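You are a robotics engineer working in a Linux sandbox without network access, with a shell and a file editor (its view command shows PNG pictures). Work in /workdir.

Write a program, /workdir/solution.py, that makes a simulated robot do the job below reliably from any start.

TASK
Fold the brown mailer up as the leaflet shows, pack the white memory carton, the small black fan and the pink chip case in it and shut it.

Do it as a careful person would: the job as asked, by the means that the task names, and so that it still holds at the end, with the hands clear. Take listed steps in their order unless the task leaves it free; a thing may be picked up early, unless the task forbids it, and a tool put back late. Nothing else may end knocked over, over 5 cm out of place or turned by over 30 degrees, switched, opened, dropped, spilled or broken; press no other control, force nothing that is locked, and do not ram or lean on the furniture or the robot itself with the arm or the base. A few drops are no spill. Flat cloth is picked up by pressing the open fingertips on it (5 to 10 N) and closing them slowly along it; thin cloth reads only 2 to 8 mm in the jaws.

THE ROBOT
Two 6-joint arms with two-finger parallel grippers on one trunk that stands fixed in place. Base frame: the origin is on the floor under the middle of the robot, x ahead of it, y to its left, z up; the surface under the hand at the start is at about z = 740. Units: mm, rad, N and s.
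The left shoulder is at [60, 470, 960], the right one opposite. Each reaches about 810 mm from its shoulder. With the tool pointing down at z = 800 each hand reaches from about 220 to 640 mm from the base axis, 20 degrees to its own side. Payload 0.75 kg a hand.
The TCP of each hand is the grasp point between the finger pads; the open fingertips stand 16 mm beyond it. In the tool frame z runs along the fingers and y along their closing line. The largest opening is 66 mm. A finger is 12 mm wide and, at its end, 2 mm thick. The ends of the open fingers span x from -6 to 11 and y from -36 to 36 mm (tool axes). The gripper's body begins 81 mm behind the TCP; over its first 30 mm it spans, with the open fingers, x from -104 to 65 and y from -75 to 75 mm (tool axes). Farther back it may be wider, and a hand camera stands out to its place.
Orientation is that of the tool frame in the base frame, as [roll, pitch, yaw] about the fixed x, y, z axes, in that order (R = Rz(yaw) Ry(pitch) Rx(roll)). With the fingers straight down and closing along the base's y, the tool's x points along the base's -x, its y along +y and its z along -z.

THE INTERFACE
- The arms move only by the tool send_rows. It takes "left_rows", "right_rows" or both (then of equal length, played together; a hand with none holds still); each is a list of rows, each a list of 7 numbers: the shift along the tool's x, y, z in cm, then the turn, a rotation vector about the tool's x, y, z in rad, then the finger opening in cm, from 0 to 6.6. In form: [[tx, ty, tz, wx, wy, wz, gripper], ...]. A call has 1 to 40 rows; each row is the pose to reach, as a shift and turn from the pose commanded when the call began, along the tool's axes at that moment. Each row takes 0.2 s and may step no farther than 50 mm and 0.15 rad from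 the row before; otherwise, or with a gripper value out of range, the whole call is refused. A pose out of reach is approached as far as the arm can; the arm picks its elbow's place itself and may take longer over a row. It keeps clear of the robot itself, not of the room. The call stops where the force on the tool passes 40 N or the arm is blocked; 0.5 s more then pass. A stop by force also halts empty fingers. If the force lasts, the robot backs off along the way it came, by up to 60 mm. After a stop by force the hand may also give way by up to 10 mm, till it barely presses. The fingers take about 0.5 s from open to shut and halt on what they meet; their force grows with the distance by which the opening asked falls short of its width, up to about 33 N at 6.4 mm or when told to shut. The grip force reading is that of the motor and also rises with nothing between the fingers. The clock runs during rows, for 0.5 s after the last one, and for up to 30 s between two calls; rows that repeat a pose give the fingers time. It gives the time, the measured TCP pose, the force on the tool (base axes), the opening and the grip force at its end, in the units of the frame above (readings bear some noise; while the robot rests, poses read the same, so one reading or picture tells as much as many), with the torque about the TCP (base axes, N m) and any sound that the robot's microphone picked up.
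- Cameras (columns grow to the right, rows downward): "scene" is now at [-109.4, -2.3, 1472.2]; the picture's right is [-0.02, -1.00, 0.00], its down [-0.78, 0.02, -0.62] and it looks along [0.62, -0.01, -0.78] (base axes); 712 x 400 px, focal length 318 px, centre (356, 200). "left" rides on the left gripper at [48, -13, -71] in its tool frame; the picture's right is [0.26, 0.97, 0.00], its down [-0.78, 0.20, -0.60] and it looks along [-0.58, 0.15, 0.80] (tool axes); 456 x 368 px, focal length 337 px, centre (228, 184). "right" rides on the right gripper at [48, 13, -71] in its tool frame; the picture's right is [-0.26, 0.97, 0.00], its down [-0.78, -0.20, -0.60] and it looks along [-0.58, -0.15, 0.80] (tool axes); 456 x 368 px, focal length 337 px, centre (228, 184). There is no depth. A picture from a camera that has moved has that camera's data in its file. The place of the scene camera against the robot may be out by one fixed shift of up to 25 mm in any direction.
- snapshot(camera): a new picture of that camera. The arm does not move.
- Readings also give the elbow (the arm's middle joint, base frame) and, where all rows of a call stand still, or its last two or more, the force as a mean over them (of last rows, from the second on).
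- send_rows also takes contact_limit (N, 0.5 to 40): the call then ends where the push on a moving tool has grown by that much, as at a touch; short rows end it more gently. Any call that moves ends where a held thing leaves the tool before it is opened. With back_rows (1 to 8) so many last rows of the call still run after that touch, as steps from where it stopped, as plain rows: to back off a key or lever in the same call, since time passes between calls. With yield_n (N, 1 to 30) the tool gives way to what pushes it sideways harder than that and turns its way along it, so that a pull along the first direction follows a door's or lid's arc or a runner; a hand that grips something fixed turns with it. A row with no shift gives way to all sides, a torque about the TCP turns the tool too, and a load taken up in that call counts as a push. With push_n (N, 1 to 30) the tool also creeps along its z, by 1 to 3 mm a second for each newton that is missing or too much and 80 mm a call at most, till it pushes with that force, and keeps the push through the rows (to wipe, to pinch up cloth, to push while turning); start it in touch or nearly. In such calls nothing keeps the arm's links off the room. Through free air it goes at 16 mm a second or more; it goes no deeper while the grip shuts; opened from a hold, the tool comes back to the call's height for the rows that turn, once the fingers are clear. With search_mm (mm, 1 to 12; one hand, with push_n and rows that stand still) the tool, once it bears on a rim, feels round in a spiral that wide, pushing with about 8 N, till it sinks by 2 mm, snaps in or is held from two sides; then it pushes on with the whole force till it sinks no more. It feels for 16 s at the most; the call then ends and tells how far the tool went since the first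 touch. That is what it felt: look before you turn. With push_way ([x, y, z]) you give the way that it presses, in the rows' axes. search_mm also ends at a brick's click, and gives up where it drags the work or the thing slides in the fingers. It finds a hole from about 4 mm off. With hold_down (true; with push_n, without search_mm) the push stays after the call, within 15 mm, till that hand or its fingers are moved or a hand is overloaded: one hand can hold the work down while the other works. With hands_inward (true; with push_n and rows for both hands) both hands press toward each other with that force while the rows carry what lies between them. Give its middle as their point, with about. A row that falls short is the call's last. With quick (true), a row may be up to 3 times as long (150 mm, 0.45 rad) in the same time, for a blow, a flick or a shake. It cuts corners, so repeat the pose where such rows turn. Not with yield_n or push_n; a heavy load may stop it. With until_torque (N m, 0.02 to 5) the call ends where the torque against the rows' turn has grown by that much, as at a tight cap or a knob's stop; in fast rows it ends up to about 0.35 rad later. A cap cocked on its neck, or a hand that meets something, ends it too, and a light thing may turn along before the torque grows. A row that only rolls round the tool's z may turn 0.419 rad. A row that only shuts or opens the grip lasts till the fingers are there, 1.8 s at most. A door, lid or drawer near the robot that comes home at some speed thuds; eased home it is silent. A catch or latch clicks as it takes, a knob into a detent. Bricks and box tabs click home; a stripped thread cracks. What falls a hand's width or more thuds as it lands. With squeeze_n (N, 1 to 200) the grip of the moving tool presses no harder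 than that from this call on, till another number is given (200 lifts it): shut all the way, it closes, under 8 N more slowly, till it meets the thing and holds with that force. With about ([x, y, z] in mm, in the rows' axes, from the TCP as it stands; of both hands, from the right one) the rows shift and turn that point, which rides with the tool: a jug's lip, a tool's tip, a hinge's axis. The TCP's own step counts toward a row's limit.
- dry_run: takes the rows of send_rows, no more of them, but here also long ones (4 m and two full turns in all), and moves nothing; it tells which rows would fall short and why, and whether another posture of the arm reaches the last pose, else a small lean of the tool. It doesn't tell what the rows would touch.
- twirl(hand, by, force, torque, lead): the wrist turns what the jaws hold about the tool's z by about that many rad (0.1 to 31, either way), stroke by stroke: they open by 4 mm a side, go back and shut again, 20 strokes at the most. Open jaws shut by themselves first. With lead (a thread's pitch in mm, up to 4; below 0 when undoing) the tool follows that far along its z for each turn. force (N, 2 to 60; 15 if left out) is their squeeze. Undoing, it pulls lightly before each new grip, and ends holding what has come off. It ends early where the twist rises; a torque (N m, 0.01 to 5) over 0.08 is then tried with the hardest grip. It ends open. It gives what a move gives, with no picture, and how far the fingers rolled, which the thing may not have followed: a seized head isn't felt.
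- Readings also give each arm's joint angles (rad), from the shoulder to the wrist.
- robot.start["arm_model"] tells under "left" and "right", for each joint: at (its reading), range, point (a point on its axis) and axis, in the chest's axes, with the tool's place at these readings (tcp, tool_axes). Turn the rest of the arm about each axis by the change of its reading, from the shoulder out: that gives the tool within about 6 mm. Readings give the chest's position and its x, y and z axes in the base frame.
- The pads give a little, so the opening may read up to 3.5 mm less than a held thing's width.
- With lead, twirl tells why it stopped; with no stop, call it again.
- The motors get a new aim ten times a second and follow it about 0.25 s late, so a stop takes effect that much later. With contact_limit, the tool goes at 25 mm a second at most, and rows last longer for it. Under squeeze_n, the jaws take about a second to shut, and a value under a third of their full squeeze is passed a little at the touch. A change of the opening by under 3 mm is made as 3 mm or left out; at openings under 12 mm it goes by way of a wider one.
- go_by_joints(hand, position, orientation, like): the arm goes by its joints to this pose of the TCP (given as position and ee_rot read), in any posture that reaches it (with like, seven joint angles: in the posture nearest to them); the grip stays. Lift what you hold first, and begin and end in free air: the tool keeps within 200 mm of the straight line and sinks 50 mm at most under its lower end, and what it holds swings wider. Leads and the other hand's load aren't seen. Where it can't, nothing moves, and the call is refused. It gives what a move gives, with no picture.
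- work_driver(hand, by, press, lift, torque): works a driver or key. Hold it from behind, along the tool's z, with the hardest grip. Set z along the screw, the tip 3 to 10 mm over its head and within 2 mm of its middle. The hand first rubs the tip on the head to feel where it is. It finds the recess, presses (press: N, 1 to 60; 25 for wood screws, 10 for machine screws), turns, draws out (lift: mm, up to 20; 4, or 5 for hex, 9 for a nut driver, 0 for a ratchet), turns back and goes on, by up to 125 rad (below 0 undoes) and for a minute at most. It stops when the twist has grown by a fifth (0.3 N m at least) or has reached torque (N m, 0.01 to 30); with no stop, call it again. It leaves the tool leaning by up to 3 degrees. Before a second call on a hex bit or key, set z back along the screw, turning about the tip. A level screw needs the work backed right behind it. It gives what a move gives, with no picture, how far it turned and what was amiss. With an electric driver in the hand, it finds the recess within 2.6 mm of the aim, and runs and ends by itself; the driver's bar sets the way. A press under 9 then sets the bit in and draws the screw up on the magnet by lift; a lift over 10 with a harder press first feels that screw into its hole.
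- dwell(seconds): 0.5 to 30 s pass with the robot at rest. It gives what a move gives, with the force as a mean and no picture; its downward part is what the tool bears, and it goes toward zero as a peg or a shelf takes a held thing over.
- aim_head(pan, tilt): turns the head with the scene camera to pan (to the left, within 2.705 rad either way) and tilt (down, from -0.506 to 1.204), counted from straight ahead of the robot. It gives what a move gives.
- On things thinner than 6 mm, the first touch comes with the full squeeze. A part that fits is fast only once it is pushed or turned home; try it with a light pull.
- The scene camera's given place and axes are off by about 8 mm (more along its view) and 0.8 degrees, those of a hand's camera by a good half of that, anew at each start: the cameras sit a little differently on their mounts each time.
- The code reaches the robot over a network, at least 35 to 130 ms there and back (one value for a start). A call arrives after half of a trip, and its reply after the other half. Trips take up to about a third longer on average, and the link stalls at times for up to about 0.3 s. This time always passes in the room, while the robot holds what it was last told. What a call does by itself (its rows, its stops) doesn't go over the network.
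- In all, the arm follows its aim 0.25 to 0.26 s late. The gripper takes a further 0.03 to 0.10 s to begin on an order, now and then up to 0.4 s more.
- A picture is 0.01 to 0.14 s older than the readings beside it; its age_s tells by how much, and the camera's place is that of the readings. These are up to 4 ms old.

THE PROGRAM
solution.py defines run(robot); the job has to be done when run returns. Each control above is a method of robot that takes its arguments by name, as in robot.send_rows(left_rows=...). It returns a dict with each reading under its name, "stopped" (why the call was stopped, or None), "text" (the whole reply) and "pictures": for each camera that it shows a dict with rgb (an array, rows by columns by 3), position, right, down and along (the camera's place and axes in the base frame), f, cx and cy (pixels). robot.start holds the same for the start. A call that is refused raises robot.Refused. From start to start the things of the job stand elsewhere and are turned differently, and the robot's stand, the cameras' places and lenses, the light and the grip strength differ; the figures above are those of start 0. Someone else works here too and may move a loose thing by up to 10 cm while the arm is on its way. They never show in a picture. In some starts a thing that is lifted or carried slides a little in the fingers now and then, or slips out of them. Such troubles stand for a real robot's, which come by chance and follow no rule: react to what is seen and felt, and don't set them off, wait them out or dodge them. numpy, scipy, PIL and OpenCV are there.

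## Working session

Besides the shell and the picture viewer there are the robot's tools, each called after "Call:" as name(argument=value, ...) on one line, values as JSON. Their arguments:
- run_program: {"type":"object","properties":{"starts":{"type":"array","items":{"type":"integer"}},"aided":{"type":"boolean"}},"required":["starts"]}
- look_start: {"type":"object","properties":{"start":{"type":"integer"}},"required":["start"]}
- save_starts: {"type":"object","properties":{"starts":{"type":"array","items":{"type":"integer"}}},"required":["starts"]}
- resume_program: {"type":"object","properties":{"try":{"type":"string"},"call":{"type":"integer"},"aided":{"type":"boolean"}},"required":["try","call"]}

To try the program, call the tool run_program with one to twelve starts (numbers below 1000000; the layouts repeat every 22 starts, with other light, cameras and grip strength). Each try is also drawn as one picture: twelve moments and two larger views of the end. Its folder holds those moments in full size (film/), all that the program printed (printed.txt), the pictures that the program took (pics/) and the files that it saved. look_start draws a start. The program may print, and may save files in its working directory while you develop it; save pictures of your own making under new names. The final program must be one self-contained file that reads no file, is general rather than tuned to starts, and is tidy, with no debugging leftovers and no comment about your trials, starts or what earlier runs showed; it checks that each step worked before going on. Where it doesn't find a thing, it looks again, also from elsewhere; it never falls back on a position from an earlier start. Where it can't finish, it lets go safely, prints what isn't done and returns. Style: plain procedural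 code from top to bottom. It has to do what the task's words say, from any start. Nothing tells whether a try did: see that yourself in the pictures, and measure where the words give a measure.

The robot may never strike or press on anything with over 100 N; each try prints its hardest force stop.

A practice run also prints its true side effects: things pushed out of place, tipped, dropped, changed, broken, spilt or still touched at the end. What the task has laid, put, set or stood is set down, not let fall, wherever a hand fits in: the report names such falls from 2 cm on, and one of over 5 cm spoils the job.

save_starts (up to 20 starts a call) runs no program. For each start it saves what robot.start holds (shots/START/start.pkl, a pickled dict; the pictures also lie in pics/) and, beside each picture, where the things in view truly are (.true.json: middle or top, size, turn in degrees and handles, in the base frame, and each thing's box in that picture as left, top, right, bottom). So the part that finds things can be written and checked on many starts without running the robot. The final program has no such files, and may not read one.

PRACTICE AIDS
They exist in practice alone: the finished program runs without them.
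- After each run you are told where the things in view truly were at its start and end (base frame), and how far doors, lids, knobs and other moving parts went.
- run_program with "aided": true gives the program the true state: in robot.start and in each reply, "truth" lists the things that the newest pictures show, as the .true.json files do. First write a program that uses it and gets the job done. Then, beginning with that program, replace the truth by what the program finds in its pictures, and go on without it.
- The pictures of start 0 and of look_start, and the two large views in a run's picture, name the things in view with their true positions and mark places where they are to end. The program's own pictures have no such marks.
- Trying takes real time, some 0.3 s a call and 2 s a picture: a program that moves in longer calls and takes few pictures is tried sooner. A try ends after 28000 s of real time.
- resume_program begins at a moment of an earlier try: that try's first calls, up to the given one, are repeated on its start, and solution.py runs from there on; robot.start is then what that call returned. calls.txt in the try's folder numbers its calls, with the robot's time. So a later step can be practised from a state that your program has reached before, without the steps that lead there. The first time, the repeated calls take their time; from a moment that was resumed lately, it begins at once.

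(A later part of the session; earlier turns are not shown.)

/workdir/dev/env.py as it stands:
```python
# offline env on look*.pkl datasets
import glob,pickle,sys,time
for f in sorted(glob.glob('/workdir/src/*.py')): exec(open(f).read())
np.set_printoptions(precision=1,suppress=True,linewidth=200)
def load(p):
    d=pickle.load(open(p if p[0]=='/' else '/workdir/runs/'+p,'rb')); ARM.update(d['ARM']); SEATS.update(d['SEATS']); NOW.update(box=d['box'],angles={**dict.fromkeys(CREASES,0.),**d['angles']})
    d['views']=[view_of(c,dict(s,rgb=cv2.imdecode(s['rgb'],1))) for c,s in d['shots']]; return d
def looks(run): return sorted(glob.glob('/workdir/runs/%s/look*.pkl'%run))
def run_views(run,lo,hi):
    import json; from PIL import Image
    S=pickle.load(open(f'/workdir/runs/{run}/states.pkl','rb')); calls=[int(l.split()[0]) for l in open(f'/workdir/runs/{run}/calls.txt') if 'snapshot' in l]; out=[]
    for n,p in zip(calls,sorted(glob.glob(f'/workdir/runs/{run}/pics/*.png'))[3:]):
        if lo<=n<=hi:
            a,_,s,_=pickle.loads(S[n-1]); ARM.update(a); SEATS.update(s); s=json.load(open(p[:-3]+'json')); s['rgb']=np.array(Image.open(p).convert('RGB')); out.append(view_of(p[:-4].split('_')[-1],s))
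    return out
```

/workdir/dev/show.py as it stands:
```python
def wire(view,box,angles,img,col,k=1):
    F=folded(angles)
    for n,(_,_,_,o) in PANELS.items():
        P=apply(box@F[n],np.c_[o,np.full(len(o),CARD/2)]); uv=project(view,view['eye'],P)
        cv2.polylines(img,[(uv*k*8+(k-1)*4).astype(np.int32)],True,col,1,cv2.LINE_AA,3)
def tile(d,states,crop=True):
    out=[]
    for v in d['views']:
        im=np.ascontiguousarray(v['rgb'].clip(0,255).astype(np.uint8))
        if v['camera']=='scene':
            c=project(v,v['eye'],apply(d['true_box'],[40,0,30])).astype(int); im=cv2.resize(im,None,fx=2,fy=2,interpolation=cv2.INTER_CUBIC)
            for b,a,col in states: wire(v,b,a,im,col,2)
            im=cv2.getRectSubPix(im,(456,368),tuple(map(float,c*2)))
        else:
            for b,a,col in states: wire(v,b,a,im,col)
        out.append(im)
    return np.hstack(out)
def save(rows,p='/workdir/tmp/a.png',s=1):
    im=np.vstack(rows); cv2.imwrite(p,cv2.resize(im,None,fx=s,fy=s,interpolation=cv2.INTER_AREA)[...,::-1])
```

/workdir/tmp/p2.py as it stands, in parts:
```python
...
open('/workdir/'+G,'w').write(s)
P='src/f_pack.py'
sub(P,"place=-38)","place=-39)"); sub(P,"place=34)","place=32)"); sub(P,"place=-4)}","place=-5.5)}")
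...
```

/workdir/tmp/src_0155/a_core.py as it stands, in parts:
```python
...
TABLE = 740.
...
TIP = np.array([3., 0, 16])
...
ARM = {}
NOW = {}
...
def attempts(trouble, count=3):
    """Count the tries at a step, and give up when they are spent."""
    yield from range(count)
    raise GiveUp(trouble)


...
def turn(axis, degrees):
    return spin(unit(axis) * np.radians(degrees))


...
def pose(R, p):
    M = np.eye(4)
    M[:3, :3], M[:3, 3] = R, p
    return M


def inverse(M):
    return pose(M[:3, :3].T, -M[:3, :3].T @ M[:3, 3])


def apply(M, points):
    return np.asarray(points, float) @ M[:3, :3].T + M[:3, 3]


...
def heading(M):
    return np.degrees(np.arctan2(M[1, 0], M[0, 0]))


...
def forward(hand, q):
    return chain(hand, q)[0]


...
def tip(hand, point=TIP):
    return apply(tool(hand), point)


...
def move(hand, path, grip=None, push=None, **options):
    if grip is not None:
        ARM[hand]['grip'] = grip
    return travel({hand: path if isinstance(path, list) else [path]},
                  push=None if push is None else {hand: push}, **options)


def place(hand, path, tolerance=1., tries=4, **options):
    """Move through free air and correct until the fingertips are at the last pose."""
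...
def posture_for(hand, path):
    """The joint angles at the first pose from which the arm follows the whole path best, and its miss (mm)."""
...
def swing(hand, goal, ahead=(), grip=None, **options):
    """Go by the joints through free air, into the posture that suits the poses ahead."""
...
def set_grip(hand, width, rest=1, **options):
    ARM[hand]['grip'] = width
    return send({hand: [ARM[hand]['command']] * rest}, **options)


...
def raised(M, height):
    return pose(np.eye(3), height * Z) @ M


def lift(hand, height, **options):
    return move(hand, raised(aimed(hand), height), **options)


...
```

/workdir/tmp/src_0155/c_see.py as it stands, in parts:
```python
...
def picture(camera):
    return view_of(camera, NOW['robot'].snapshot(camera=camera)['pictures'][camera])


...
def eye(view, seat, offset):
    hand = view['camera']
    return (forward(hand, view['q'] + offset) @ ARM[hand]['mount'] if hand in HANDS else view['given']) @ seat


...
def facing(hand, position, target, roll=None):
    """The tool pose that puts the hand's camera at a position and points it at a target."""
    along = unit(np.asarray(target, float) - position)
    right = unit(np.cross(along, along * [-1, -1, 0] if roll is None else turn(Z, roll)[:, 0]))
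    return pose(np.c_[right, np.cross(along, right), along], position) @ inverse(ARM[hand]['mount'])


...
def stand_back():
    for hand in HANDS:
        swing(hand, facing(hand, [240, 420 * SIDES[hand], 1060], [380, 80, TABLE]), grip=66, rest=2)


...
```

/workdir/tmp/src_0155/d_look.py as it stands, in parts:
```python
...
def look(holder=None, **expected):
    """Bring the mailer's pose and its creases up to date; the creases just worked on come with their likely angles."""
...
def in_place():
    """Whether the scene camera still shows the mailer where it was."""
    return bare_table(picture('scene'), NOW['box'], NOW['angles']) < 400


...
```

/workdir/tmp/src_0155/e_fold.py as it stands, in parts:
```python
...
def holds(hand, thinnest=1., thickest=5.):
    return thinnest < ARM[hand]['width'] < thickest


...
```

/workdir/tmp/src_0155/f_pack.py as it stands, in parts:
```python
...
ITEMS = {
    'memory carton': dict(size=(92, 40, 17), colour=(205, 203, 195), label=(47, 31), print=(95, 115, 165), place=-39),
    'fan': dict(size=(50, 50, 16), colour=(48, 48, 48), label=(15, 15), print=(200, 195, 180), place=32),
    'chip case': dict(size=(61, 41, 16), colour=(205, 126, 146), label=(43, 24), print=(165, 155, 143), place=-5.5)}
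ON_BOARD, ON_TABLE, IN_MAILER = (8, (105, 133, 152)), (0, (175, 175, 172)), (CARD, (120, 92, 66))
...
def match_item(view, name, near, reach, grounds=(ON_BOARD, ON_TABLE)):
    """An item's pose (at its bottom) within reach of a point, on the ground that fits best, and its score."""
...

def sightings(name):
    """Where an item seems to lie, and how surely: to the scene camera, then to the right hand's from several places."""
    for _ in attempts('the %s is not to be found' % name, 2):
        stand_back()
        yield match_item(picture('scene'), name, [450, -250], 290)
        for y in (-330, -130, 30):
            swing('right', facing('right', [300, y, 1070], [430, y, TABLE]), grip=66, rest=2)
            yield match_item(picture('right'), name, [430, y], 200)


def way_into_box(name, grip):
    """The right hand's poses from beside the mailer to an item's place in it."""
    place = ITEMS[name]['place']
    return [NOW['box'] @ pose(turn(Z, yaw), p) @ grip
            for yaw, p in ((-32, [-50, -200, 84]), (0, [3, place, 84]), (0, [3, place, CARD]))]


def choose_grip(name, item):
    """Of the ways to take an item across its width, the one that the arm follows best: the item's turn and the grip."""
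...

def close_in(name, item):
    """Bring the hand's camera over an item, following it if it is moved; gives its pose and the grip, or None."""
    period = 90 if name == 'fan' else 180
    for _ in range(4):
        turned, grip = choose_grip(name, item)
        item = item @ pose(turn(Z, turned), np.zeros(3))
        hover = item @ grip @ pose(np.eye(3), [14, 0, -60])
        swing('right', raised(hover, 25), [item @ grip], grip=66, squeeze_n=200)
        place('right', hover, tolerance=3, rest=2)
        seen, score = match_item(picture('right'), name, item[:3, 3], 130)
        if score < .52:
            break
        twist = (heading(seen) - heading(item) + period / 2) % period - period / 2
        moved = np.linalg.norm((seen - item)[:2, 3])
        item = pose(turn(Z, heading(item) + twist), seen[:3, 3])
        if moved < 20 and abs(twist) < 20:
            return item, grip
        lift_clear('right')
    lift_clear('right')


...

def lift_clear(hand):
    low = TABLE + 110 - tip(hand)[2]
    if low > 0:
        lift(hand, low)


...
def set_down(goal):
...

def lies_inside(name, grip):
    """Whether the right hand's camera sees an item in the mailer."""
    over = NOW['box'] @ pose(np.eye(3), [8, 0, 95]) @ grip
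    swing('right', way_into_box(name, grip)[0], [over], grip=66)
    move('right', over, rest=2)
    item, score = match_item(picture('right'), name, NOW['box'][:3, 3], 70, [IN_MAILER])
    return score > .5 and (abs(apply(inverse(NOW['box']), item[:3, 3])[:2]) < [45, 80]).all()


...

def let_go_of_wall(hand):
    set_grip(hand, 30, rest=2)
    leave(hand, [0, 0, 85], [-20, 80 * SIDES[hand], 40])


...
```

```bash
cd /workdir; P="STOP|PACKED|GIVEUP|pinch_lid_lower" H=12 W=150 ./s 082 0 | grep -v "left the tool"; a=$(grep "pick" runs/082_start22/out.txt | head -1 | cut -d' ' -f1); W=170 ./o 082_start22 $((a-8)) 999
```

```text
== 082_start22
293 PACKED m [ -1.4 -43.2   3. ] -177 t0 f [-8.7 14.   3. ] -168 t0 c [ -79.7 -216.4    8. ] -136 t0
295 GIVEUP a place is out of reach of the right hand ['pack_all', 'pack', 'pack', 'pick', 'close_in', 'swing']
== 082_start24
346 PACKED m [  1.4 -41.7   3. ] -1 t0 f [-119.5 -405.9    8. ] 20 t0 c [-165.5 -244.8    8. ] 11 t0
376 PACKED m [  0.7 -41.    3. ] -1 t0 f [ 2.3 31.2  3. ] -0 t0 c [-166.2 -244.1    8. ] 11 t0
410 PACKED m [  1.  -56.6   3. ] -1 t0 f [ 4.8 51.   3. ] -4 t0 c [ 0.1 -4.2  3. ] -1 t0
== 082_start25
189 STOP fold_back_ear:16  19 (right hand): 40N
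319 PACKED m [  2.2 -43.8   3. ] -180 t0 f [-175.8 -219.5    8. ] -124 t0 c [ -43.9 -321.8    8. ] -133 t0
343 PACKED m [  2.9 -43.1   3. ] -180 t0 f [ 6.5 34.1  3. ] -180 t0 c [ -43.9 -321.8    8. ] -133 t0
378 PACKED m [  3.1 -55.8   3. ] -176 t0 f [ 9.8 47.6  3. ] 174 t0 c [ 5.1 -6.3  3. ] -180 t0
== 082_start26
323 PACKED m [ -0.7 -38.2   3. ] -180 t0 f [-229.6 -175.9    8. ] -165 t0 c [-198.5 -339.4    8. ] -174 t0
345 PACKED m [ -0.7 -38.2   3. ] -180 t0 f [ 0.8 32.5  3. ] 90 t0 c [-198.5 -339.4    8. ] -174 t0
395 PACKED m [  0.3 -55.9   3. ] -176 t0 f [ 3.4 49.6  3. ] 83 t0 c [ 3.6 -4.9  3. ] 179 t0
== 082_start27
313 PACKED m [ -0.  -39.6   3. ] -179 t0 f [-111.5 -373.2    8. ] -7 t0 c [ -79.  -209.4    8. ] -16 t0
336 PACKED m [ -0.  -39.6   3. ] -179 t0 f [ 1.  31.9  3. ] 1 t0 c [ -79.  -209.4    8. ] -16 t0
367 PACKED m [  0.6 -58.    3. ] -177 t0 f [ 2.6 48.2  3. ] 0 t0 c [ 1.  -7.7  3. ] 0 t0
== 082_start30
149 STOP drag:13  18 (left hand): 40N
301 PACKED m [ -0.  -40.3   3. ] 180 t0 f [ -93.  -221.6    8. ] -135 t0 c [  16.  -347.7    8. ] -144 t0
322 PACKED m [ -0.  -40.3   3. ] 180 t0 f [ 1.6 30.4  3. ] 180 t0 c [  16.  -347.7    8. ] -144 t0
352 PACKED m [  2.5 -59.4   3. ] -174 t0 f [ 5.5 51.7  3. ] 173 t0 c [-0.6 -6.4  3. ] 180 t0
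== 082_start32
326 PACKED m [ -0.7 -39.6   3. ] 180 t0 f [-250.7 -262.5    8. ] -108 t0 c [ -96.9 -326.3    8. ] -117 t0
348 PACKED m [ -0.7 -39.6   3. ] 180 t0 f [ 2.3 32.6  3. ] 180 t0 c [ -96.9 -326.3    8. ] -117 t0
381 PACKED m [ -0.4 -58.    3. ] -177 t0 f [ 5.5 50.3  3. ] 174 t0 c [-0.6 -6.4  3. ] 179 t0
== 082_start33
297 PACKED m [  1.4 -38.9   3. ] -180 t0 f [ -58.2 -269.1    8. ] 144 t0 c [-165.6 -396.1    8. ] 135 t0
316 PACKED m [  1.4 -38.9   3. ] -180 t0 f [ 0.2 31.8  3. ] -180 t0 c [-165.6 -396.1    8. ] 135 t0
350 PACKED m [  3.1 -55.8   3. ] -176 t0 f [ 2.  48.1  3. ] 176 t0 c [ 6.5 -6.3  3. ] 179 t0
== 082_start37
294 PACKED m [  5.  -42.3   3. ] 180 t0 f [-265.9 -243.7    8. ] -116 t0 c [-120.2 -326.     8. ] -125 t0
317 PACKED m [  5.  -42.3   3. ] 180 t0 f [ 5.8 31.9  3. ] 179 t0 c [-120.2 -326.     8. ] -125 t0
348 PACKED m [  5.9 -54.4   3. ] -178 t0 f [ 9.  51.1  3. ] 173 t0 c [ 2.9 -4.2  3. ] 180 t0
== 082_start53
157 STOP drag:13  18 (left hand): 40N
310 PACKED m [  0.7 -39.6   3. ] 1 t0 f [-134.4 -323.4    8. ] -13 t0 c [ -85.5 -163.4    8. ] -22 t0
330 PACKED m [  0.7 -39.6   3. ] 1 t0 f [ 0.9 31.1  3. ] -89 t0 c [ -85.5 -163.4    8. ] -22 t0
361 PACKED m [  1.7 -57.3   3. ] 4 t0 f [ 4.  51.7  3. ] -92 t0 c [ 0.8 -4.9  3. ] -0 t0
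== 082_start58
296 PACKED m [ -2.9 -38.9   3. ] 180 t0 f [-169.2 -275.9    8. ] -125 t0 c [ -37.9 -380.4    8. ] -134 t0
322 PACKED m [ -2.9 -38.9   3. ] 180 t0 f [ 0.8 32.5  3. ] 180 t0 c [ -37.9 -380.4    8. ] -134 t0
360 PACKED m [ -1.8 -58.    3. ] 180 t0 f [ 2.6 51.7  3. ] 176 t0 c [-0.6 -5.   3. ] 180 t0
== 082_start60
306 PACKED m [ -0.7 -39.6   3. ] -0 t0 f [   7.  -318.1    8. ] 47 t0 c [-104.8 -196.3    8. ] 37 t0
332 PACKED m [ -0.7 -39.6   3. ] -0 t0 f [ 5.1 29.8  3. ] 90 t0 c [-104.8 -196.3    8. ] 37 t0
364 PACKED m [ -0.5 -55.2   3. ] -0 t0 f [ 6.2 52.4  3. ] 89 t0 c [ 6.4 -3.4  3. ] -0 t0
265 let_go_of_wall:2 l -20,174,147 g30.4/0 F-1,-7,-2  box-2,2,0,t0
270 LOOK 17 pack_all:5 t620 (358,79,44) was box-2,2,0,t0 fw=91 bw=90 lid=-15 | err box0,2,0,t0  True 1s
273 ITEM 18 pick:2 memory carton [ 341.2 -133.6  748. ] 96 0.58 err (array([ 2.6, -0.9,  0. ]), 0)
274 close_in:7 r -160,-140,102 g66.0/0 F-8,-0,1  box0,2,0,t0
275 close_in:8e1.1 r -160,-140,77 g66.0/0 F2,0,3  box0,2,0,t0
276 ITEM 19 close_in:9 memory carton [ 336.2 -131.8  748. ] 97 0.73 err (array([-2.4,  0.9,  0. ]), 1)
277 pick:6e0.7 r -162,-137,37 g60.1/0 F1,-1,3  box0,2,0,t0
280 pick:7e8.7 r -156,-140,20 g58.7/0 F4,-8,19  box0,2,0,t0
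281 pick:8 r -161,-133,19 g39.2/24 F-1,-1,19  box0,2,0,t0
282 pack:6 r -167,-131,75 g39.2/24 F-0,-0,-7  box0,2,0,t0
283 pack:8 r -50,-199,90 g38.9/24 F-10,-0,0  box0,2,0,t0
285 pack:13 r 2,-38,90 g38.9/23 F-15,-5,-1  box0,2,0,t0
287 set_down:1e0.8 r 3,-39,34 g38.9/24 F-16,-4,1  box0,2,0,t0
288 set_down:2 r 4,-38,16 g39.2/24 F-16,-4,11  box2,2,0,t0
289 set_down:3 r 4,-39,16 g39.2/24 F6,3,-4  box2,2,0,t0
290 set_down:4 r 5,-39,18 g45.1/0 F1,-0,-2  box2,2,0,t0
291 set_down:5 r 6,-40,29 g45.1/0 F10,3,-4  box2,2,0,t0
292 set_down:6 r 5,-41,94 g45.1/0 F0,-0,-5  box2,2,0,t0
293 PACKED m [ -1.4 -43.2   3. ] -177 t0 f [-8.7 14.   3. ] -168 t0 c [ -79.7 -216.4    8. ] -136 t0
295 ITEM 21 pick:2 fan [696.  -78.2 748. ] 172 0.42 err (array([ 353.7, -163.5,    5. ]), 26)
295 GIVEUP a place is out of reach of the right hand ['pack_all', 'pack', 'pack', 'pick', 'close_in', 'swing']
296 let_go:7 l 129,270,243 g66.0/0 F1,-1,-0  box2,2,0,t0
297 let_go:8 l 134,285,310 g66.0/0 F0,-2,-4  box2,2,0,t0
298 let_go:7 r -367,-238,255 g66.0/0 F5,-3,1  box2,2,0,t0
299 let_go:8 r -390,-251,318 g66.0/0 F3,1,-4  box2,2,0,t0
301 END t 686.8 Lb=90 bw=91 Lo=90 Lt=81 Lw=-1 lid=-16 Li=98 Lf=90 fw=90 Rb=90 Ro=90 Ri=98 Rt=81 Rf=90 tk=-1 Rw=-1
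```

```bash
cd /workdir && python3 - <<'EOF'
import pickle,glob,numpy as np
for f in sorted(glob.glob('runs/082_start22/look*.pkl')):
    d=pickle.load(open(f,'rb'))
    print(f[-7:-4],d['n'],d['where'],[(k[-8:],[round(x) for x in t['centre']],round(t['yaw']),t.get('tilt')) for k,t in d['things'].items() if any(w in k for w in('fan','carton','chip','order'))])
EOF
cat tmp/v.py | head -30
```

```text
001 40 dump:2 [('y carton', [369, -131, 756], -86, 0), ('lack fan', [285, -137, 756], -82, 0), ('hip case', [451, -126, 756], -91, 0), ('er board', [369, -131, 744], -86, 0)]
002 60 dump:2 [('y carton', [369, -131, 756], -86, 0), ('lack fan', [285, -137, 756], -82, 0), ('hip case', [451, -126, 756], -91, 0), ('er board', [369, -131, 744], -86, 0)]
003 80 dump:2 [('y carton', [369, -131, 756], -86, 0), ('lack fan', [285, -137, 756], -82, 0), ('hip case', [451, -126, 756], -91, 0), ('er board', [369, -131, 744], -86, 0)]
004 95 dump:2 [('y carton', [369, -131, 756], -86, 0), ('lack fan', [285, -137, 756], -82, 0), ('hip case', [451, -126, 756], -91, 0), ('er board', [369, -131, 744], -86, 0)]
005 106 dump:2 [('y carton', [369, -131, 756], -86, 0), ('lack fan', [285, -137, 756], -82, 0), ('hip case', [451, -126, 756], -91, 0), ('er board', [369, -131, 744], -86, 0)]
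006 110 dump:2 [('y carton', [369, -131, 756], -86, 0), ('lack fan', [285, -137, 756], -82, 0), ('hip case', [451, -126, 756], -91, 0), ('er board', [369, -131, 744], -86, 0)]
007 126 dump:2 [('y carton', [369, -131, 756], -86, 0), ('lack fan', [285, -137, 756], -82, 0), ('hip case', [451, -126, 756], -91, 0), ('er board', [369, -131, 744], -86, 0)]
008 143 dump:2 [('y carton', [369, -131, 756], -86, 0), ('lack fan', [285, -137, 756], -82, 0), ('hip case', [451, -126, 756], -91, 0), ('er board', [369, -131, 744], -86, 0)]
009 160 dump:2 [('y carton', [369, -131, 756], -86, 0), ('lack fan', [285, -137, 756], -82, 0), ('hip case', [451, -126, 756], -91, 0), ('er board', [369, -131, 744], -86, 0)]
010 171 dump:2 [('y carton', [370, -132, 756], -87, 0), ('lack fan', [285, -137, 756], -83, 0), ('hip case', [451, -127, 756], -92, 0), ('er board', [369, -131, 744], -86, 0)]
011 184 dump:2 [('y carton', [370, -132, 756], -87, 0), ('lack fan', [285, -137, 756], -83, 0), ('hip case', [451, -127, 756], -92, 0), ('er board', [370, -132, 744], -87, 0)]
012 194 dump:2 [('y carton', [370, -132, 756], -87, 0), ('lack fan', [285, -137, 756], -83, 0), ('hip case', [451, -127, 756], -92, 0), ('er board', [370, -132, 744], -87, 0)]
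013 198 dump:2 [('y carton', [370, -132, 756], -87, 0), ('lack fan', [285, -137, 756], -83, 0), ('hip case', [451, -127, 756], -92, 0), ('er board', [370, -132, 744], -87, 0)]
014 223 dump:2 [('y carton', [339, -129, 756], -84, 0), ('lack fan', [285, -137, 756], -83, 0), ('hip case', [451, -127, 756], -92, 0), ('er board', [370, -132, 744], -87, 0)]
015 238 dump:2 [('y carton', [339, -129, 756], -84, 0), ('lack fan', [285, -137, 756], -83, 0), ('hip case', [451, -127, 756], -92, 0), ('er board', [370, -132, 744], -87, 0)]
016 248 dump:2 [('y carton', [339, -129, 756], -84, 0), ('lack fan', [285, -137, 756], -83, 0), ('hip case', [451, -127, 756], -92, 0), ('er board', [370, -132, 744], -87, 0)]
017 270 dump:2 [('y carton', [339, -129, 756], -84, 0), ('lack fan', [285, -137, 756], -83, 0), ('hip case', [451, -127, 756], -92, 0), ('er board', [370, -132, 744], -87, 0)]
018 273 dump:2 [('y carton', [339, -129, 756], -84, 0), ('lack fan', [285, -137, 756], -83, 0), ('hip case', [451, -127, 756], -92, 0), ('er board', [370, -132, 744], -87, 0)]
019 276 dump:2 [('y carton', [339, -129, 756], -84, 0), ('lack fan', [285, -137, 756], -83, 0), ('hip case', [451, -127, 756], -92, 0), ('er board', [370, -132, 744], -87, 0)]
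020 293 dump:2 [('y carton', [387, 53, 751], -133, 0), ('lack fan', [342, 89, 751], -124, 0), ('hip case', [451, -126, 756], -92, 0), ('er board', [369, -131, 744], -87, 0)]
021 295 dump:2 [('y carton', [387, 53, 751], -133, 0), ('lack fan', [342, 89, 751], -124, 0), ('hip case', [451, -126, 756], -92, 0), ('er board', [369, -131, 744], -87, 0)]
exec(open('/workdir/dev/env.py').read()); exec(open('/workdir/dev/show.py').read())
L=looks(sys.argv[1]); rows=[]
for k in sys.argv[2].split(','):
    d=load(L[int(k)-1]); rows.append(tile(d,[(d['true_box'],d['true_angles'],(0,255,0))] if len(sys.argv)<4 else []))
save(rows)
```

View /workdir/runs/082_start22/film.png

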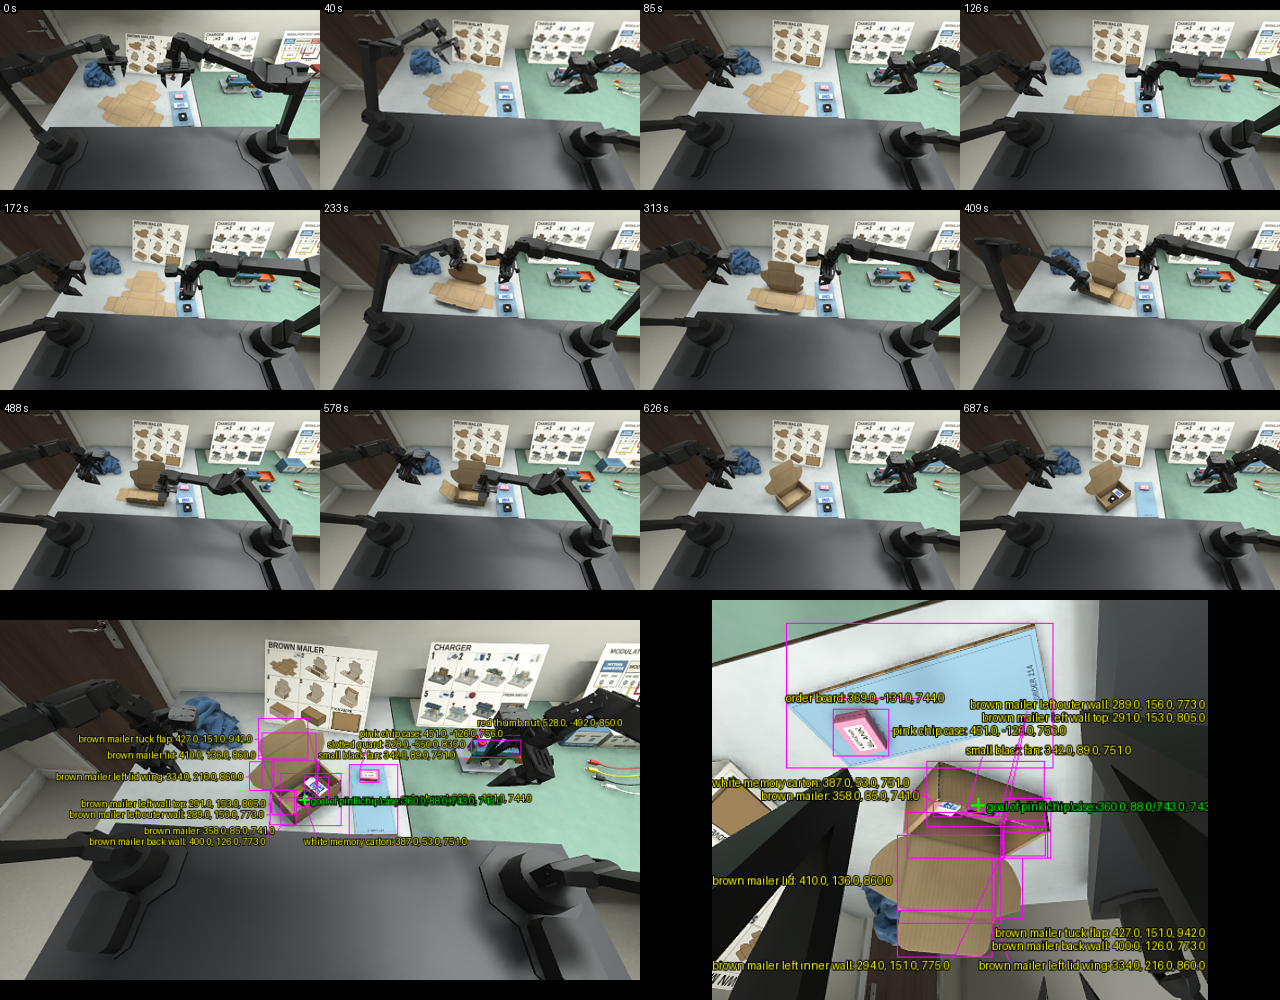

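```bash
cd /workdir && ls runs/082_start22/pics | grep png | tail -12; python3 - <<'EOF'
import cv2,glob,numpy as np
fs=sorted(glob.glob('runs/082_start22/pics/*.png'))
print(fs[-6:])
EOF
W=140 ./o 082_start22 198 224
```

```text
271_left.png
272_scene.png
281_left.png
282_scene.png
303_left.png
304_right.png
305_scene.png
308_scene.png
311_right.png
319_scene.png
328_right.png
330_scene.png
['runs/082_start22/pics/305_scene.png', 'runs/082_start22/pics/308_scene.png', 'runs/082_start22/pics/311_right.png', 'runs/082_start22/pics/319_scene.png', 'runs/082_start22/pics/328_right.png', 'runs/082_start22/pics/330_scene.png']
198 LOOK 13 fold_sides:6 t444 (361,88,1) was box5,-4,1,t0  | err  Lb-7 Ro-43 Rt-10 True 1s
199 right_back_wall:3 r -6,-96,139 g39.6/0 F-5,-10,-1 Ro=48 Rt=1 box-2,0,0,t0
201 right_back_wall:4e0.6 r 28,-96,32 g39.6/0 F-5,-9,3  box-2,0,0,t0
202 right_back_wall:5 r 28,-94,32 g2.0/24 F-5,-8,3 Rb=90 box-3,0,0,t0
203 right_back_wall:6 r 28,-94,32 g2.4/8 F-5,-8,1  box-3,-1,0,t0
204 right_back_wall:7 r 24,-94,27 g2.6/7 F4,5,9 bw=92 box-3,0,0,t0
205 right_back_wall:8 r 25,-94,27 g39.6/0 F2,4,0 Ro=45 box-3,0,0,t0
206 right_back_wall:9 r -4,-94,138 g39.6/0 F1,-1,-6 Ro=37 box-4,0,0,t0
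207 roll_side:6 r -1,-263,119 g65.6/0 F6,8,-1  box-4,0,0,t0
208 roll_side:7e0.9 r -1,-248,68 g65.6/0 F-3,-4,2  box-4,0,0,t0
209 roll_side:8 r 1,-85,60 g65.3/0 F3,1,6 Ro=90 Ri=39 Rt=67 box-3,3,1,t0
210 roll_side:10 r 0,-81,54 g54.6/0 F-5,-10,3 Ri=34 Rt=80 box-4,2,1,t0
211 roll_side:10 r -1,-81,38 g46.6/0 F-3,-5,5 Rt=98 box-4,2,1,t0
212 roll_side:10 r -1,-79,28 g37.8/0 F1,3,4 Ri=46 box-4,1,1,t0
213 roll_side:10 r -1,-84,21 g30.1/1 F6,13,-3 Ri=59 box-4,1,1,t0
214 roll_side:11 r 0,-92,25 g8.4/24 F8,14,-2 Ri=110 Rt=70 box-3,1,1,t0
215 roll_side:12 r 0,-92,25 g8.4/24 F6,13,-3  box-3,1,1,t0
216 HEARD heard: click, click
216 roll_side:15 r -1,-92,20 g9.2/6 F-3,-4,10 Ri=100 Rt=81 box-3,1,1,t0
217 roll_side:16 r -3,-94,21 g8.4/24 F0,3,-6  box-5,-1,0,t1
218 fold_sides:9 l -65,50,47 g24.4/0 F1,-1,-0  box-3,-3,0,t1
219 fold_sides:10 l -64,91,107 g24.4/0 F5,-5,-4  box-2,-2,0,t1
220 fold_sides:11 r -6,-79,20 g8.4/24 F-7,-13,3  box3,13,-6,t0
223 LOOK 14 fold_sides:12 t488 (366,100,-5) was box0,-3,0,t0 fw=88 bw=89 lid=-12 | err box-1,2,0,t0 Lb-7 True 1s
224 fold_front_ear:5 l -85,171,90 g0.0/18 F1,1,3  box-1,2,0,t0
```

```bash
cd /workdir && python3 - <<'EOF'
import cv2,glob,numpy as np
a=cv2.imread('runs/082_start22/pics/311_right.png'); b=cv2.imread('runs/082_start22/pics/319_scene.png')[100:284,300:528]
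b=cv2.resize(b,None,fx=2,fy=2,interpolation=cv2.INTER_CUBIC); c=cv2.imread('runs/082_start22/pics/328_right.png')
cv2.imwrite('tmp/a.png',np.hstack([a,b,c]))
EOF
tail -42 runs/082_start22/calls.txt | head -24 | cut -c1-170
```

```text
260 604.3 s send_rows
261 606.9 s send_rows
262 610.2 s send_rows
263 612.4 s send_rows
264 613.6 s send_rows
265 616.0 s send_rows
266 618.8 s send_rows
267 619.9 s send_rows
268 620.0 s snapshot
269 620.1 s snapshot
270 620.2 s snapshot
271 623.1 s send_rows
272 625.9 s send_rows
273 626.0 s snapshot
274 633.6 s send_rows
275 635.0 s send_rows
276 635.1 s snapshot
277 636.6 s send_rows
278 638.0 s send_rows
279 638.7 s send_rows
280 639.5 s send_rows
281 645.5 s send_rows
282 647.4 s send_rows
283 655.9 s send_rows
```

View /workdir/tmp/a.png

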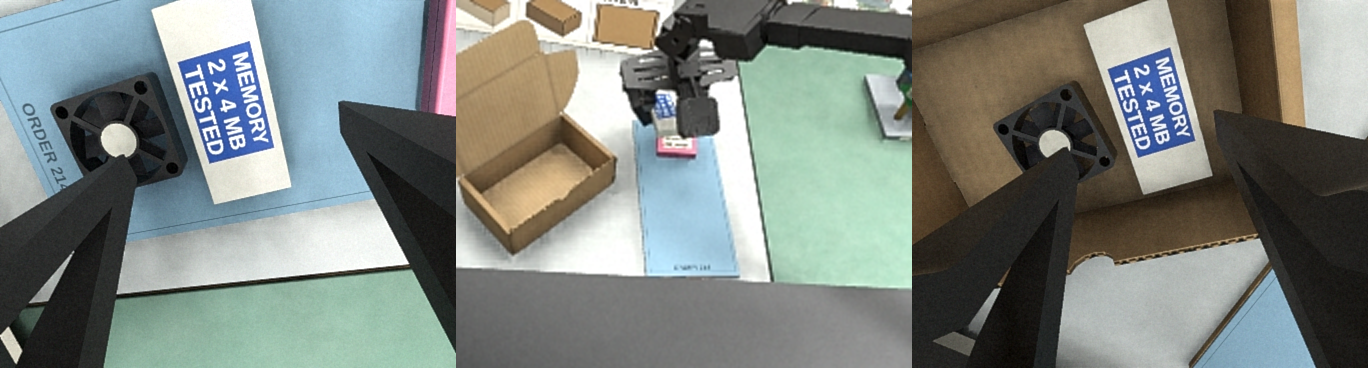

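```bash
cd /workdir && cat dev/env.py | head -30; cat > tmp/q1.py <<'EOF'
exec(open('/workdir/dev/env.py').read())
import re
out=[]
for d in sorted(glob.glob('/workdir/runs/079_*')+glob.glob('/workdir/runs/082_*')):
    S=pickle.load(open(d+'/states.pkl','rb')); L=open(d+'/out.txt').read().split('\n'); r=[]
    for i,l in enumerate(L):
        if ' pick:6e' in l:
            n=int(l.split()[0]); n2=int(L[i+1].split()[0])
            a=pickle.loads(S[n+1])[0]; ARM.update(a)
            goal=apply(forward('right',pickle.loads(S[n2+1])[0]['right']['aim']),TIP)
            r.append('%.1f/%.1f'%((tip('right')-goal)[2],np.linalg.norm((tip('right')-goal)[:2])))
    print(d[-11:],*r)
EOF
OMP_NUM_THREADS=1 python3 tmp/q1.py
```

```text
# offline env on look*.pkl datasets
import glob,pickle,sys,time
for f in sorted(glob.glob('/workdir/src/*.py')): exec(open(f).read())
np.set_printoptions(precision=1,suppress=True,linewidth=200)
def load(p):
    d=pickle.load(open(p if p[0]=='/' else '/workdir/runs/'+p,'rb')); ARM.update(d['ARM']); SEATS.update(d['SEATS']); NOW.update(box=d['box'],angles={**dict.fromkeys(CREASES,0.),**d['angles']})
    d['views']=[view_of(c,dict(s,rgb=cv2.imdecode(s['rgb'],1))) for c,s in d['shots']]; return d
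def looks(run): return sorted(glob.glob('/workdir/runs/%s/look*.pkl'%run))
def run_views(run,lo,hi):
    import json; from PIL import Image
    S=pickle.load(open(f'/workdir/runs/{run}/states.pkl','rb')); calls=[int(l.split()[0]) for l in open(f'/workdir/runs/{run}/calls.txt') if 'snapshot' in l]; out=[]
    for n,p in zip(calls,sorted(glob.glob(f'/workdir/runs/{run}/pics/*.png'))[3:]):
        if lo<=n<=hi:
            a,_,s,_=pickle.loads(S[n-1]); ARM.update(a); SEATS.update(s); s=json.load(open(p[:-3]+'json')); s['rgb']=np.array(Image.open(p).convert('RGB')); out.append(view_of(p[:-4].split('_')[-1],s))
    return out
079_start23 -71.5/0.9 -70.9/1.1 -70.2/0.8
079_start28 -70.2/0.1 -69.9/2.2 -70.3/0.6
079_start29 -69.7/1.1 -69.5/1.1 -69.0/0.4
079_start31 -69.4/1.2 -68.0/3.0 -70.5/1.1
079_start34 -69.0/1.1 -69.3/2.4 -69.5/0.9
079_start35 -71.8/1.4 -69.6/1.1 -71.6/3.2
079_start36 -70.1/1.1 -69.2/1.4 -72.5/2.1
079_start37
079_start38 -68.5/0.6 -65.7/1.5 -70.1/0.9
079_start39 -70.0/0.9 -71.2/2.3 -70.8/0.9
079_start40 -69.4/0.9 -70.5/1.3 -71.4/1.9
079_start41 -69.4/1.5 -70.4/0.9 -70.3/2.4
082_start22 -59.4/4.1
082_start24 8.3/2.0 -70.8/1.7 -70.9/1.3 -69.7/1.4
082_start25 -71.9/1.7 -69.0/2.0 -70.0/0.7
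082_start26 -71.0/2.2 -69.9/1.2 -70.0/0.5 -70.8/1.6
082_start27 -71.4/1.4 -70.8/1.4 -70.3/1.5
082_start30 -69.4/0.5 -67.9/1.5 -69.9/0.7
082_start32 -69.0/2.2 -70.7/0.4 -72.0/2.0
082_start33 -69.3/0.7 -69.5/1.1 -67.5/0.5
082_start37 -70.3/1.2 -69.5/2.0 -69.8/0.7
082_start53 -70.0/3.2 -69.4/0.8 -68.9/1.8
082_start58 -72.0/2.2 -68.2/1.8 -70.2/2.0
082_start60 -68.0/0.7 -70.2/2.6 -69.7/0.7
```

```bash
cd /workdir && W=150 ./o 082_start24 312 336; echo; W=150 ./o 082_start26 352 384 | grep -v make_room; echo; X=zzz W=150 ./o 082_start30 143 156; echo; W=150 ./o 082_start25 186 198
```

```text
314 ITEM 25 pick:2 memory carton [ 486.  -255.2  748. ] 62 0.65 err (array([ 4.3, -1.4,  0. ]), 1)
315 close_in:7 r -140,-328,101 g66.0/0 F-5,1,1  
316 close_in:8e1.8 r -140,-327,76 g66.0/0 F3,-1,3  
317 ITEM 26 close_in:9 memory carton [ 484.  -252.6  748. ] 60 0.74 err (array([2.3, 1.2, 0. ]), 0)
318 pick:6e1.4 r -140,-324,37 g59.8/0 F2,-1,3  
321 pick:7e8.6 r -138,-324,23 g60.9/2 F-10,3,23  
322 pick:8 r -134,-320,23 g0.0/25 F-5,6,21  
323 pack:17 r -133,-337,24 g65.3/0 F3,-6,17  
324 lift_clear:3 r -141,-328,95 g66.0/0 F-1,0,-6  
326 ITEM 27 pick:2 memory carton [ 469.6 -243.2  748. ] 62 0.61 err (array([ 4. , -1.4,  0. ]), 0)
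327 close_in:7 r -144,-307,101 g66.0/0 F-9,2,1  
328 close_in:8e1.0 r -144,-307,77 g66.0/0 F1,-2,3  
329 ITEM 28 close_in:9 memory carton [ 467.6 -240.6  748. ] 62 0.76 err (array([2. , 1.2, 0. ]), 0)
330 pick:6e1.1 r -144,-304,38 g59.8/0 F2,-1,4  
332 pick:7e1.2 r -145,-305,14 g59.8/0 F-1,1,0  
333 pick:8 r -144,-306,14 g38.1/32 F3,-0,0  
334 pack:6 r -144,-307,85 g38.1/33 F-1,0,-5  
336 pack:8 r -51,-199,90 g38.1/33 F-12,0,-0  

358 ITEM 26 pick:2 chip case [ 452.4 -304.   748. ] 53 0.51 err (array([-0.3, -1.7,  0. ]), 3)
359 close_in:7 r -199,-342,102 g66.1/0 F-7,4,1  
360 close_in:8e1.4 r -199,-342,78 g66.1/0 F1,-1,4  
361 ITEM 27 close_in:9 chip case [ 453.4 -302.2  748. ] 50 0.88 err (array([0.7, 0.1, 0. ]), 0)
363 pick:6e0.2 r -197,-341,37 g60.9/0 F1,-0,3  
364 pick:7e0.5 r -196,-341,15 g60.9/0 F2,-1,3  
365 pick:8 r -196,-341,15 g40.9/27 F-3,1,2  
366 STOP pack:6 stopped in row 7 (right hand): the held thing left the tool; the commanded pose is now the []
366 pack:6 r -196,-340,84 g0.0/21 F-1,1,1  
367 pack:17 r -196,-340,84 g65.8/0 F-1,0,0  
368 lift_clear:3 r -196,-340,108 g65.8/0 F-1,0,-5  
371 ITEM 28 pick:2 chip case [ 450.8 -307.   748. ] 52 0.50 err (array([ 0.1, -1.7,  0. ]), 2)
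372 close_in:7 r -201,-343,103 g65.8/0 F-6,3,1  
373 close_in:8e1.1 r -201,-342,77 g65.8/0 F2,-1,4  
374 ITEM 29 close_in:9 chip case [ 451.2 -305.2  748. ] 50 0.90 err (array([0.5, 0.1, 0. ]), 1)
376 pick:6e0.9 r -199,-342,37 g60.9/0 F-5,3,1  
379 pick:7e1.6 r -202,-342,15 g60.9/0 F-1,2,-6  
380 pick:8 r -200,-343,17 g40.9/26 F-0,1,0  
381 pack:6 r -200,-344,86 g40.9/27 F-2,1,-6  
383 pack:8 r -50,-199,91 g40.9/27 F-12,-0,0  

143 hold_down:6 l 29,202,5 g0.0/25 F-8,2,21  
144 hold_down:6 l 29,201,5 g0.0/26 F-8,3,16  
145 hold_down:6 r 34,-200,71 g0.0/23 F1,1,4  
146 hold_down:6e1.4 r 36,-201,14 g0.0/23 F1,1,4  
147 hold_down:6 r 34,-204,6 g0.0/23 F-3,-6,19  
148 hold_down:6 r 34,-204,6 g0.0/23 F-2,-3,15  
149 STOP drag:13 stopped in row 18 (left hand): the force on the tool passed its limit at 40 N (the reading []
149 drag:13 l 143,187,2 g0.0/0 F6,-1,2  box44,2,-9,t0
150 drag:14 l 127,193,68 g0.0/0 F7,-1,-5  box44,2,-9,t0
151 park:3 l -146,194,228 g66.1/0 F7,3,0 bw=89 box-24,-7,8,t0

186 fold_front_ear:9 r 10,-153,64 g0.0/24 F3,8,-4 Rf=97 box1,-2,0,t0
187 fold_back_ear:14 r 62,-214,73 g0.0/24 F3,7,-5  box1,-3,0,t0
188 fold_back_ear:15e1.5 r 118,-122,18 g0.0/24 F-3,-6,4  box1,-3,0,t0
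189 STOP fold_back_ear:16 stopped in row 19 (right hand): the force on the tool passed its limit at 40 N (the readin []
189 fold_back_ear:16 r 64,-88,28 g0.0/24 F2,5,-0 bw=125 Ro=-9 Rt=6 Rb=16 lid=-42 Rw=25 box0,3,0,t2
190 fold_back_ear:17w r 65,-90,27 g0.0/24 F2,2,-2 lid=-37 Rw=20 box1,2,-1,t2
191 fold_back_ear:18 r 7,-211,102 g0.0/24 F3,7,-4 bw=96 Ro=-2 Rt=1 Rb=3 Rw=11 box1,-2,-3,t2
192 park:3 r 22,-241,232 g66.0/0 F-1,1,-5 lid=-18 box2,-1,-2,t2
195 LOOK 12 fold_ears:6 t429 (409,142,-20) was box2,-1,-2,t2 Rf=1 Rb=-44 | err box2,-1,-2,t2 Rf-96 bw-8 Rb-47 Rw-15 False 3s
198 LOOK 13 fold_ears:6 t434 (409,142,-20) was box3,-1,-2,t2 Rf=1 Rb=-44 | err box3,-1,-2,t2 Rf-96 bw-8 Rb-47 Rw-15 False 2s
```

```bash
cd /workdir && python3 - <<'EOF'
s=open('src/f_pack.py').read()
a=s.index('def sightings(name):'); b=s.index('def way_into_box')
s=s[:a]+'''def sightings(name):
    """Where an item seems to lie, and how surely: to the scene camera, then to the right hand's from several places."""
    stand_back()
    yield match_item(picture('scene'), name, [450, -250], 290)
    for y in (-330, -130, 30):
        swing('right', facing('right', [300, y, 1070], [430, y, TABLE]), grip=66, rest=2)
        yield match_item(picture('right'), name, [430, y], 200)


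'''+s[b:]
a=s.index('def close_in(name, item):'); b=s.index('def lift_clear')
s=s[:a]+'''def gaps_beside(view, name, item):
    """The free width on an item's left and right, up to the items that are still to be packed."""
    across = np.array([100., -100])
    for other in list(ITEMS)[list(ITEMS).index(name) + 1:]:
        there, score = match_item(view, other, item[:3, 3], 75)
        top = apply(inverse(item) @ there, np.mgrid[-.5:.5:41j, -.5:.5:41j, :1].reshape(3, -1).T * ITEMS[other]['size'])
        if score > .55 and np.linalg.norm((there - item)[:2, 3]) > 35:
            across = np.r_[across, top[abs(top[:, 0]) < 13, 1]]
    return np.array([across[across > 0].min(), -across[across <= 0].max()]) - ITEMS[name]['size'][1] / 2


def close_in(name, item):
    """Bring the hand's camera over an item, following it if it is moved; gives its pose, the grip and the gaps, or None."""
    period = 90 if name == 'fan' else 180
    for _ in range(4):
        turned, grip = choose_grip(name, item)
        item = item @ pose(turn(Z, turned), np.zeros(3))
        hover = item @ grip @ pose(np.eye(3), [14, 0, -60])
        if posture_for('right', [raised(hover, 25), item @ grip])[1] > 12:
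            break
        swing('right', raised(hover, 25), [item @ grip], grip=66, squeeze_n=200)
        place('right', hover, tolerance=3, rest=2)
        view = picture('right')
        seen, score = match_item(view, name, item[:3, 3], 130)
        if score < .52:
            break
        twist = (heading(seen) - heading(item) + period / 2) % period - period / 2
        moved = np.linalg.norm((seen - item)[:2, 3])
        item = pose(turn(Z, heading(item) + twist), seen[:3, 3])
        if moved < 20 and abs(twist) < 20:
            return item, grip, gaps_beside(view, name, item)
        lift_clear('right')
    lift_clear('right')


def pick(name, aside):
    """Shut the right hand on an item, unless a finger lands on something; gives the grip, or None if none is seen."""
    width = ITEMS[name]['size'][1]
    for item, score in sightings(name):
        found = close_in(name, item) if score > .42 else None
        if found:
            item, grip, gaps = found
            left, right = np.clip((gaps - 3) / 2, 3, min(10, 33 - width / 2))
            NOW['taken from'] = taking = item @ pose(np.eye(3), Y * ((left - right) / 2 + aside)) @ grip
            place('right', raised(taking, 22), tolerance=1.5, grip=width + left + right)
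            move('right', taking, step=10)
            if (tip('right') - apply(taking, TIP))[2] < 6:
                if np.linalg.norm(tip('right') - apply(taking, TIP)) > 1.5:
                    place('right', taking, tolerance=1.5, tries=2, rest=0)
                set_grip('right', 0, rest=3)
            return grip


'''+s[b:]
a=s.index('def lies_inside'); b=s.index('def let_go_of_wall')
s=s[:a]+'''def lies_inside(name):
    """Whether the right hand's camera sees an item in the mailer."""
    grip = choose_grip(name, NOW['box'])[1]
    over = NOW['box'] @ pose(np.eye(3), [8, 0, 95]) @ grip
    swing('right', way_into_box(name, grip)[0], [over], grip=66)
    move('right', over, rest=2)
    item, score = match_item(picture('right'), name, NOW['box'][:3, 3], 70, [IN_MAILER])
    return score > .5 and (abs(apply(inverse(NOW['box']), item[:3, 3])[:2]) < [45, 80]).all()


def pack(name):
    def held():
        return ARM['right']['grip'] == 0 and holds('right', ITEMS[name]['size'][1] - 6, ITEMS[name]['size'][1] + 4)
    for attempt in attempts('the %s is not found or does not stay in the fingers' % name, 6):
        grip = pick(name, (0, 0, 2.5, -2.5)[attempt % 4])
        maybe_inside = grip is None
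        if held():
            lift('right', 70, step=15)
        if held():
            swing('right', way_into_box(name, grip)[0], way_into_box(name, grip)[1:])
        if held() and not in_place():
            look('right')
        if held():
            maybe_inside = True
            move('right', way_into_box(name, grip)[1], step=20)
        if held():
            set_down(way_into_box(name, grip)[2])
            return
        if ARM['right']['grip'] == 0:
            set_grip('right', 66, rest=2)
        lift_clear('right')
        if maybe_inside and lies_inside(name):
            return


'''+s[b:]
open('src/f_pack.py','w').write(s)
EOF
cat > tmp/q2.py <<'EOF'
exec(open('/workdir/dev/env.py').read())
for run in sys.argv[1:]:
  r=[]
  for p in looks(run)[15:]:
    d=pickle.load(open(p,'rb'))
    if d['kind']!='item' or d['shots'][0][0]!='right' or d['name']=='chip case' or d['reach']!=130: continue
    d=load(p); v=d['views'][0]; name=d['name']
    T={n:d['G']@pose(turn(Z,t['yaw']),[*t['centre'][:2],748]) for n in ITEMS for k,t in d['things'].items() if n in k}
    item,_=match_item(v,name,d['near'],130)
    if name=='fan':  # turn so that y points at the carton's former place
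        item=min((item@pose(turn(Z,k),np.zeros(3)) for k in (0,90)),key=lambda M:abs(apply(inverse(M),T['chip case'][:3,3])[0]))
    t=time.time(); g=gaps_beside(v,name,item); t=time.time()-t
    o=[]
    for other in list(ITEMS)[list(ITEMS).index(name)+1:]:
        M,s=match_item(v,other,item[:3,3],75); o.append('%s %.2f e%.0f'%(other[0],s,np.linalg.norm((M-T[other])[:2,3])))
    r.append('%s %s %s %.1fs'%(name[0],g.round(),o,t))
  print(run,*r)
EOF
export OMP_NUM_THREADS=1; (python3 tmp/q2.py 082_start22 082_start24 082_start25 082_start26 082_start27 082_start30 079_start23 079_start28 079_start29 > tmp/o1.txt & python3 tmp/q2.py 082_start32 082_start33 082_start37 082_start53 082_start58 082_start60 079_start38 079_start39 079_start40 > tmp/o2.txt; wait); cat tmp/o1.txt tmp/o2.txt | tr -d "'"
```

```text
082_start22 m [10. 80.] [f 0.70 e3, c 0.31 e129] 0.4s
082_start24 m [39. 80.] [f 0.34 e161, c 0.60 e3] 0.4s m [18. 80.] [f 0.36 e160, c 0.73 e4] 0.4s f [75. 75.] [c 0.20 e165] 0.2s
082_start25 m [80. 80.] [f 0.49 e1, c 0.41 e97] 0.4s f [75. 75.] [c 0.29 e246] 0.2s
082_start26 m [38. 80.] [f 0.58 e2, c 0.36 e95] 0.4s f [75. 75.] [c 0.27 e203] 0.2s
082_start27 m [80. 38.] [f 0.63 e4, c 0.32 e94] 0.4s f [75. 75.] [c 0.24 e163] 0.2s
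082_start30 m [80. 80.] [f 0.49 e8, c 0.45 e93] 0.4s f [75. 75.] [c 0.29 e241] 0.2s
079_start23 m [80. 80.] [f 0.37 e4, c 0.40 e14] 0.4s f [75. 75.] [c 0.22 e168] 0.2s
079_start28 m [80. 80.] [f 0.51 e6, c 0.27 e97] 0.4s f [75. 75.] [c 0.27 e166] 0.2s
079_start29 m [80. 80.] [f 0.31 e36, c 0.34 e17] 0.4s f [75. 75.] [c 0.31 e157] 0.2s
082_start32 m [80. 80.] [f 0.47 e2, c 0.37 e92] 0.4s f [75. 75.] [c 0.26 e165] 0.2s
082_start33 m [80. 80.] [f 0.44 e5, c 0.34 e95] 0.4s f [75. 75.] [c 0.30 e245] 0.2s
082_start37 m [80. 80.] [f 0.51 e5, c 0.45 e92] 0.4s f [75. 75.] [c 0.29 e238] 0.2s
082_start53 m [80. 80.] [f 0.27 e30, c 0.40 e103] 0.4s f [75. 75.] [c 0.29 e152] 0.2s
082_start58 m [80. 80.] [f 0.44 e3, c 0.41 e97] 0.4s f [75. 75.] [c 0.29 e246] 0.2s
082_start60 m [80. 80.] [f 0.31 e157, c 0.37 e17] 0.4s f [75. 75.] [c 0.24 e165] 0.2s
079_start38 m [80. 80.] [f 0.31 e40, c 0.42 e107] 0.4s f [75. 75.] [c 0.23 e166] 0.2s
079_start39 m [80. 80.] [f 0.51 e5, c 0.40 e94] 0.4s f [75. 75.] [c 0.27 e238] 0.2s
079_start40 m [38. 80.] [f 0.55 e3, c 0.40 e95] 0.4s f [75. 75.] [c 0.28 e179] 0.2s
```

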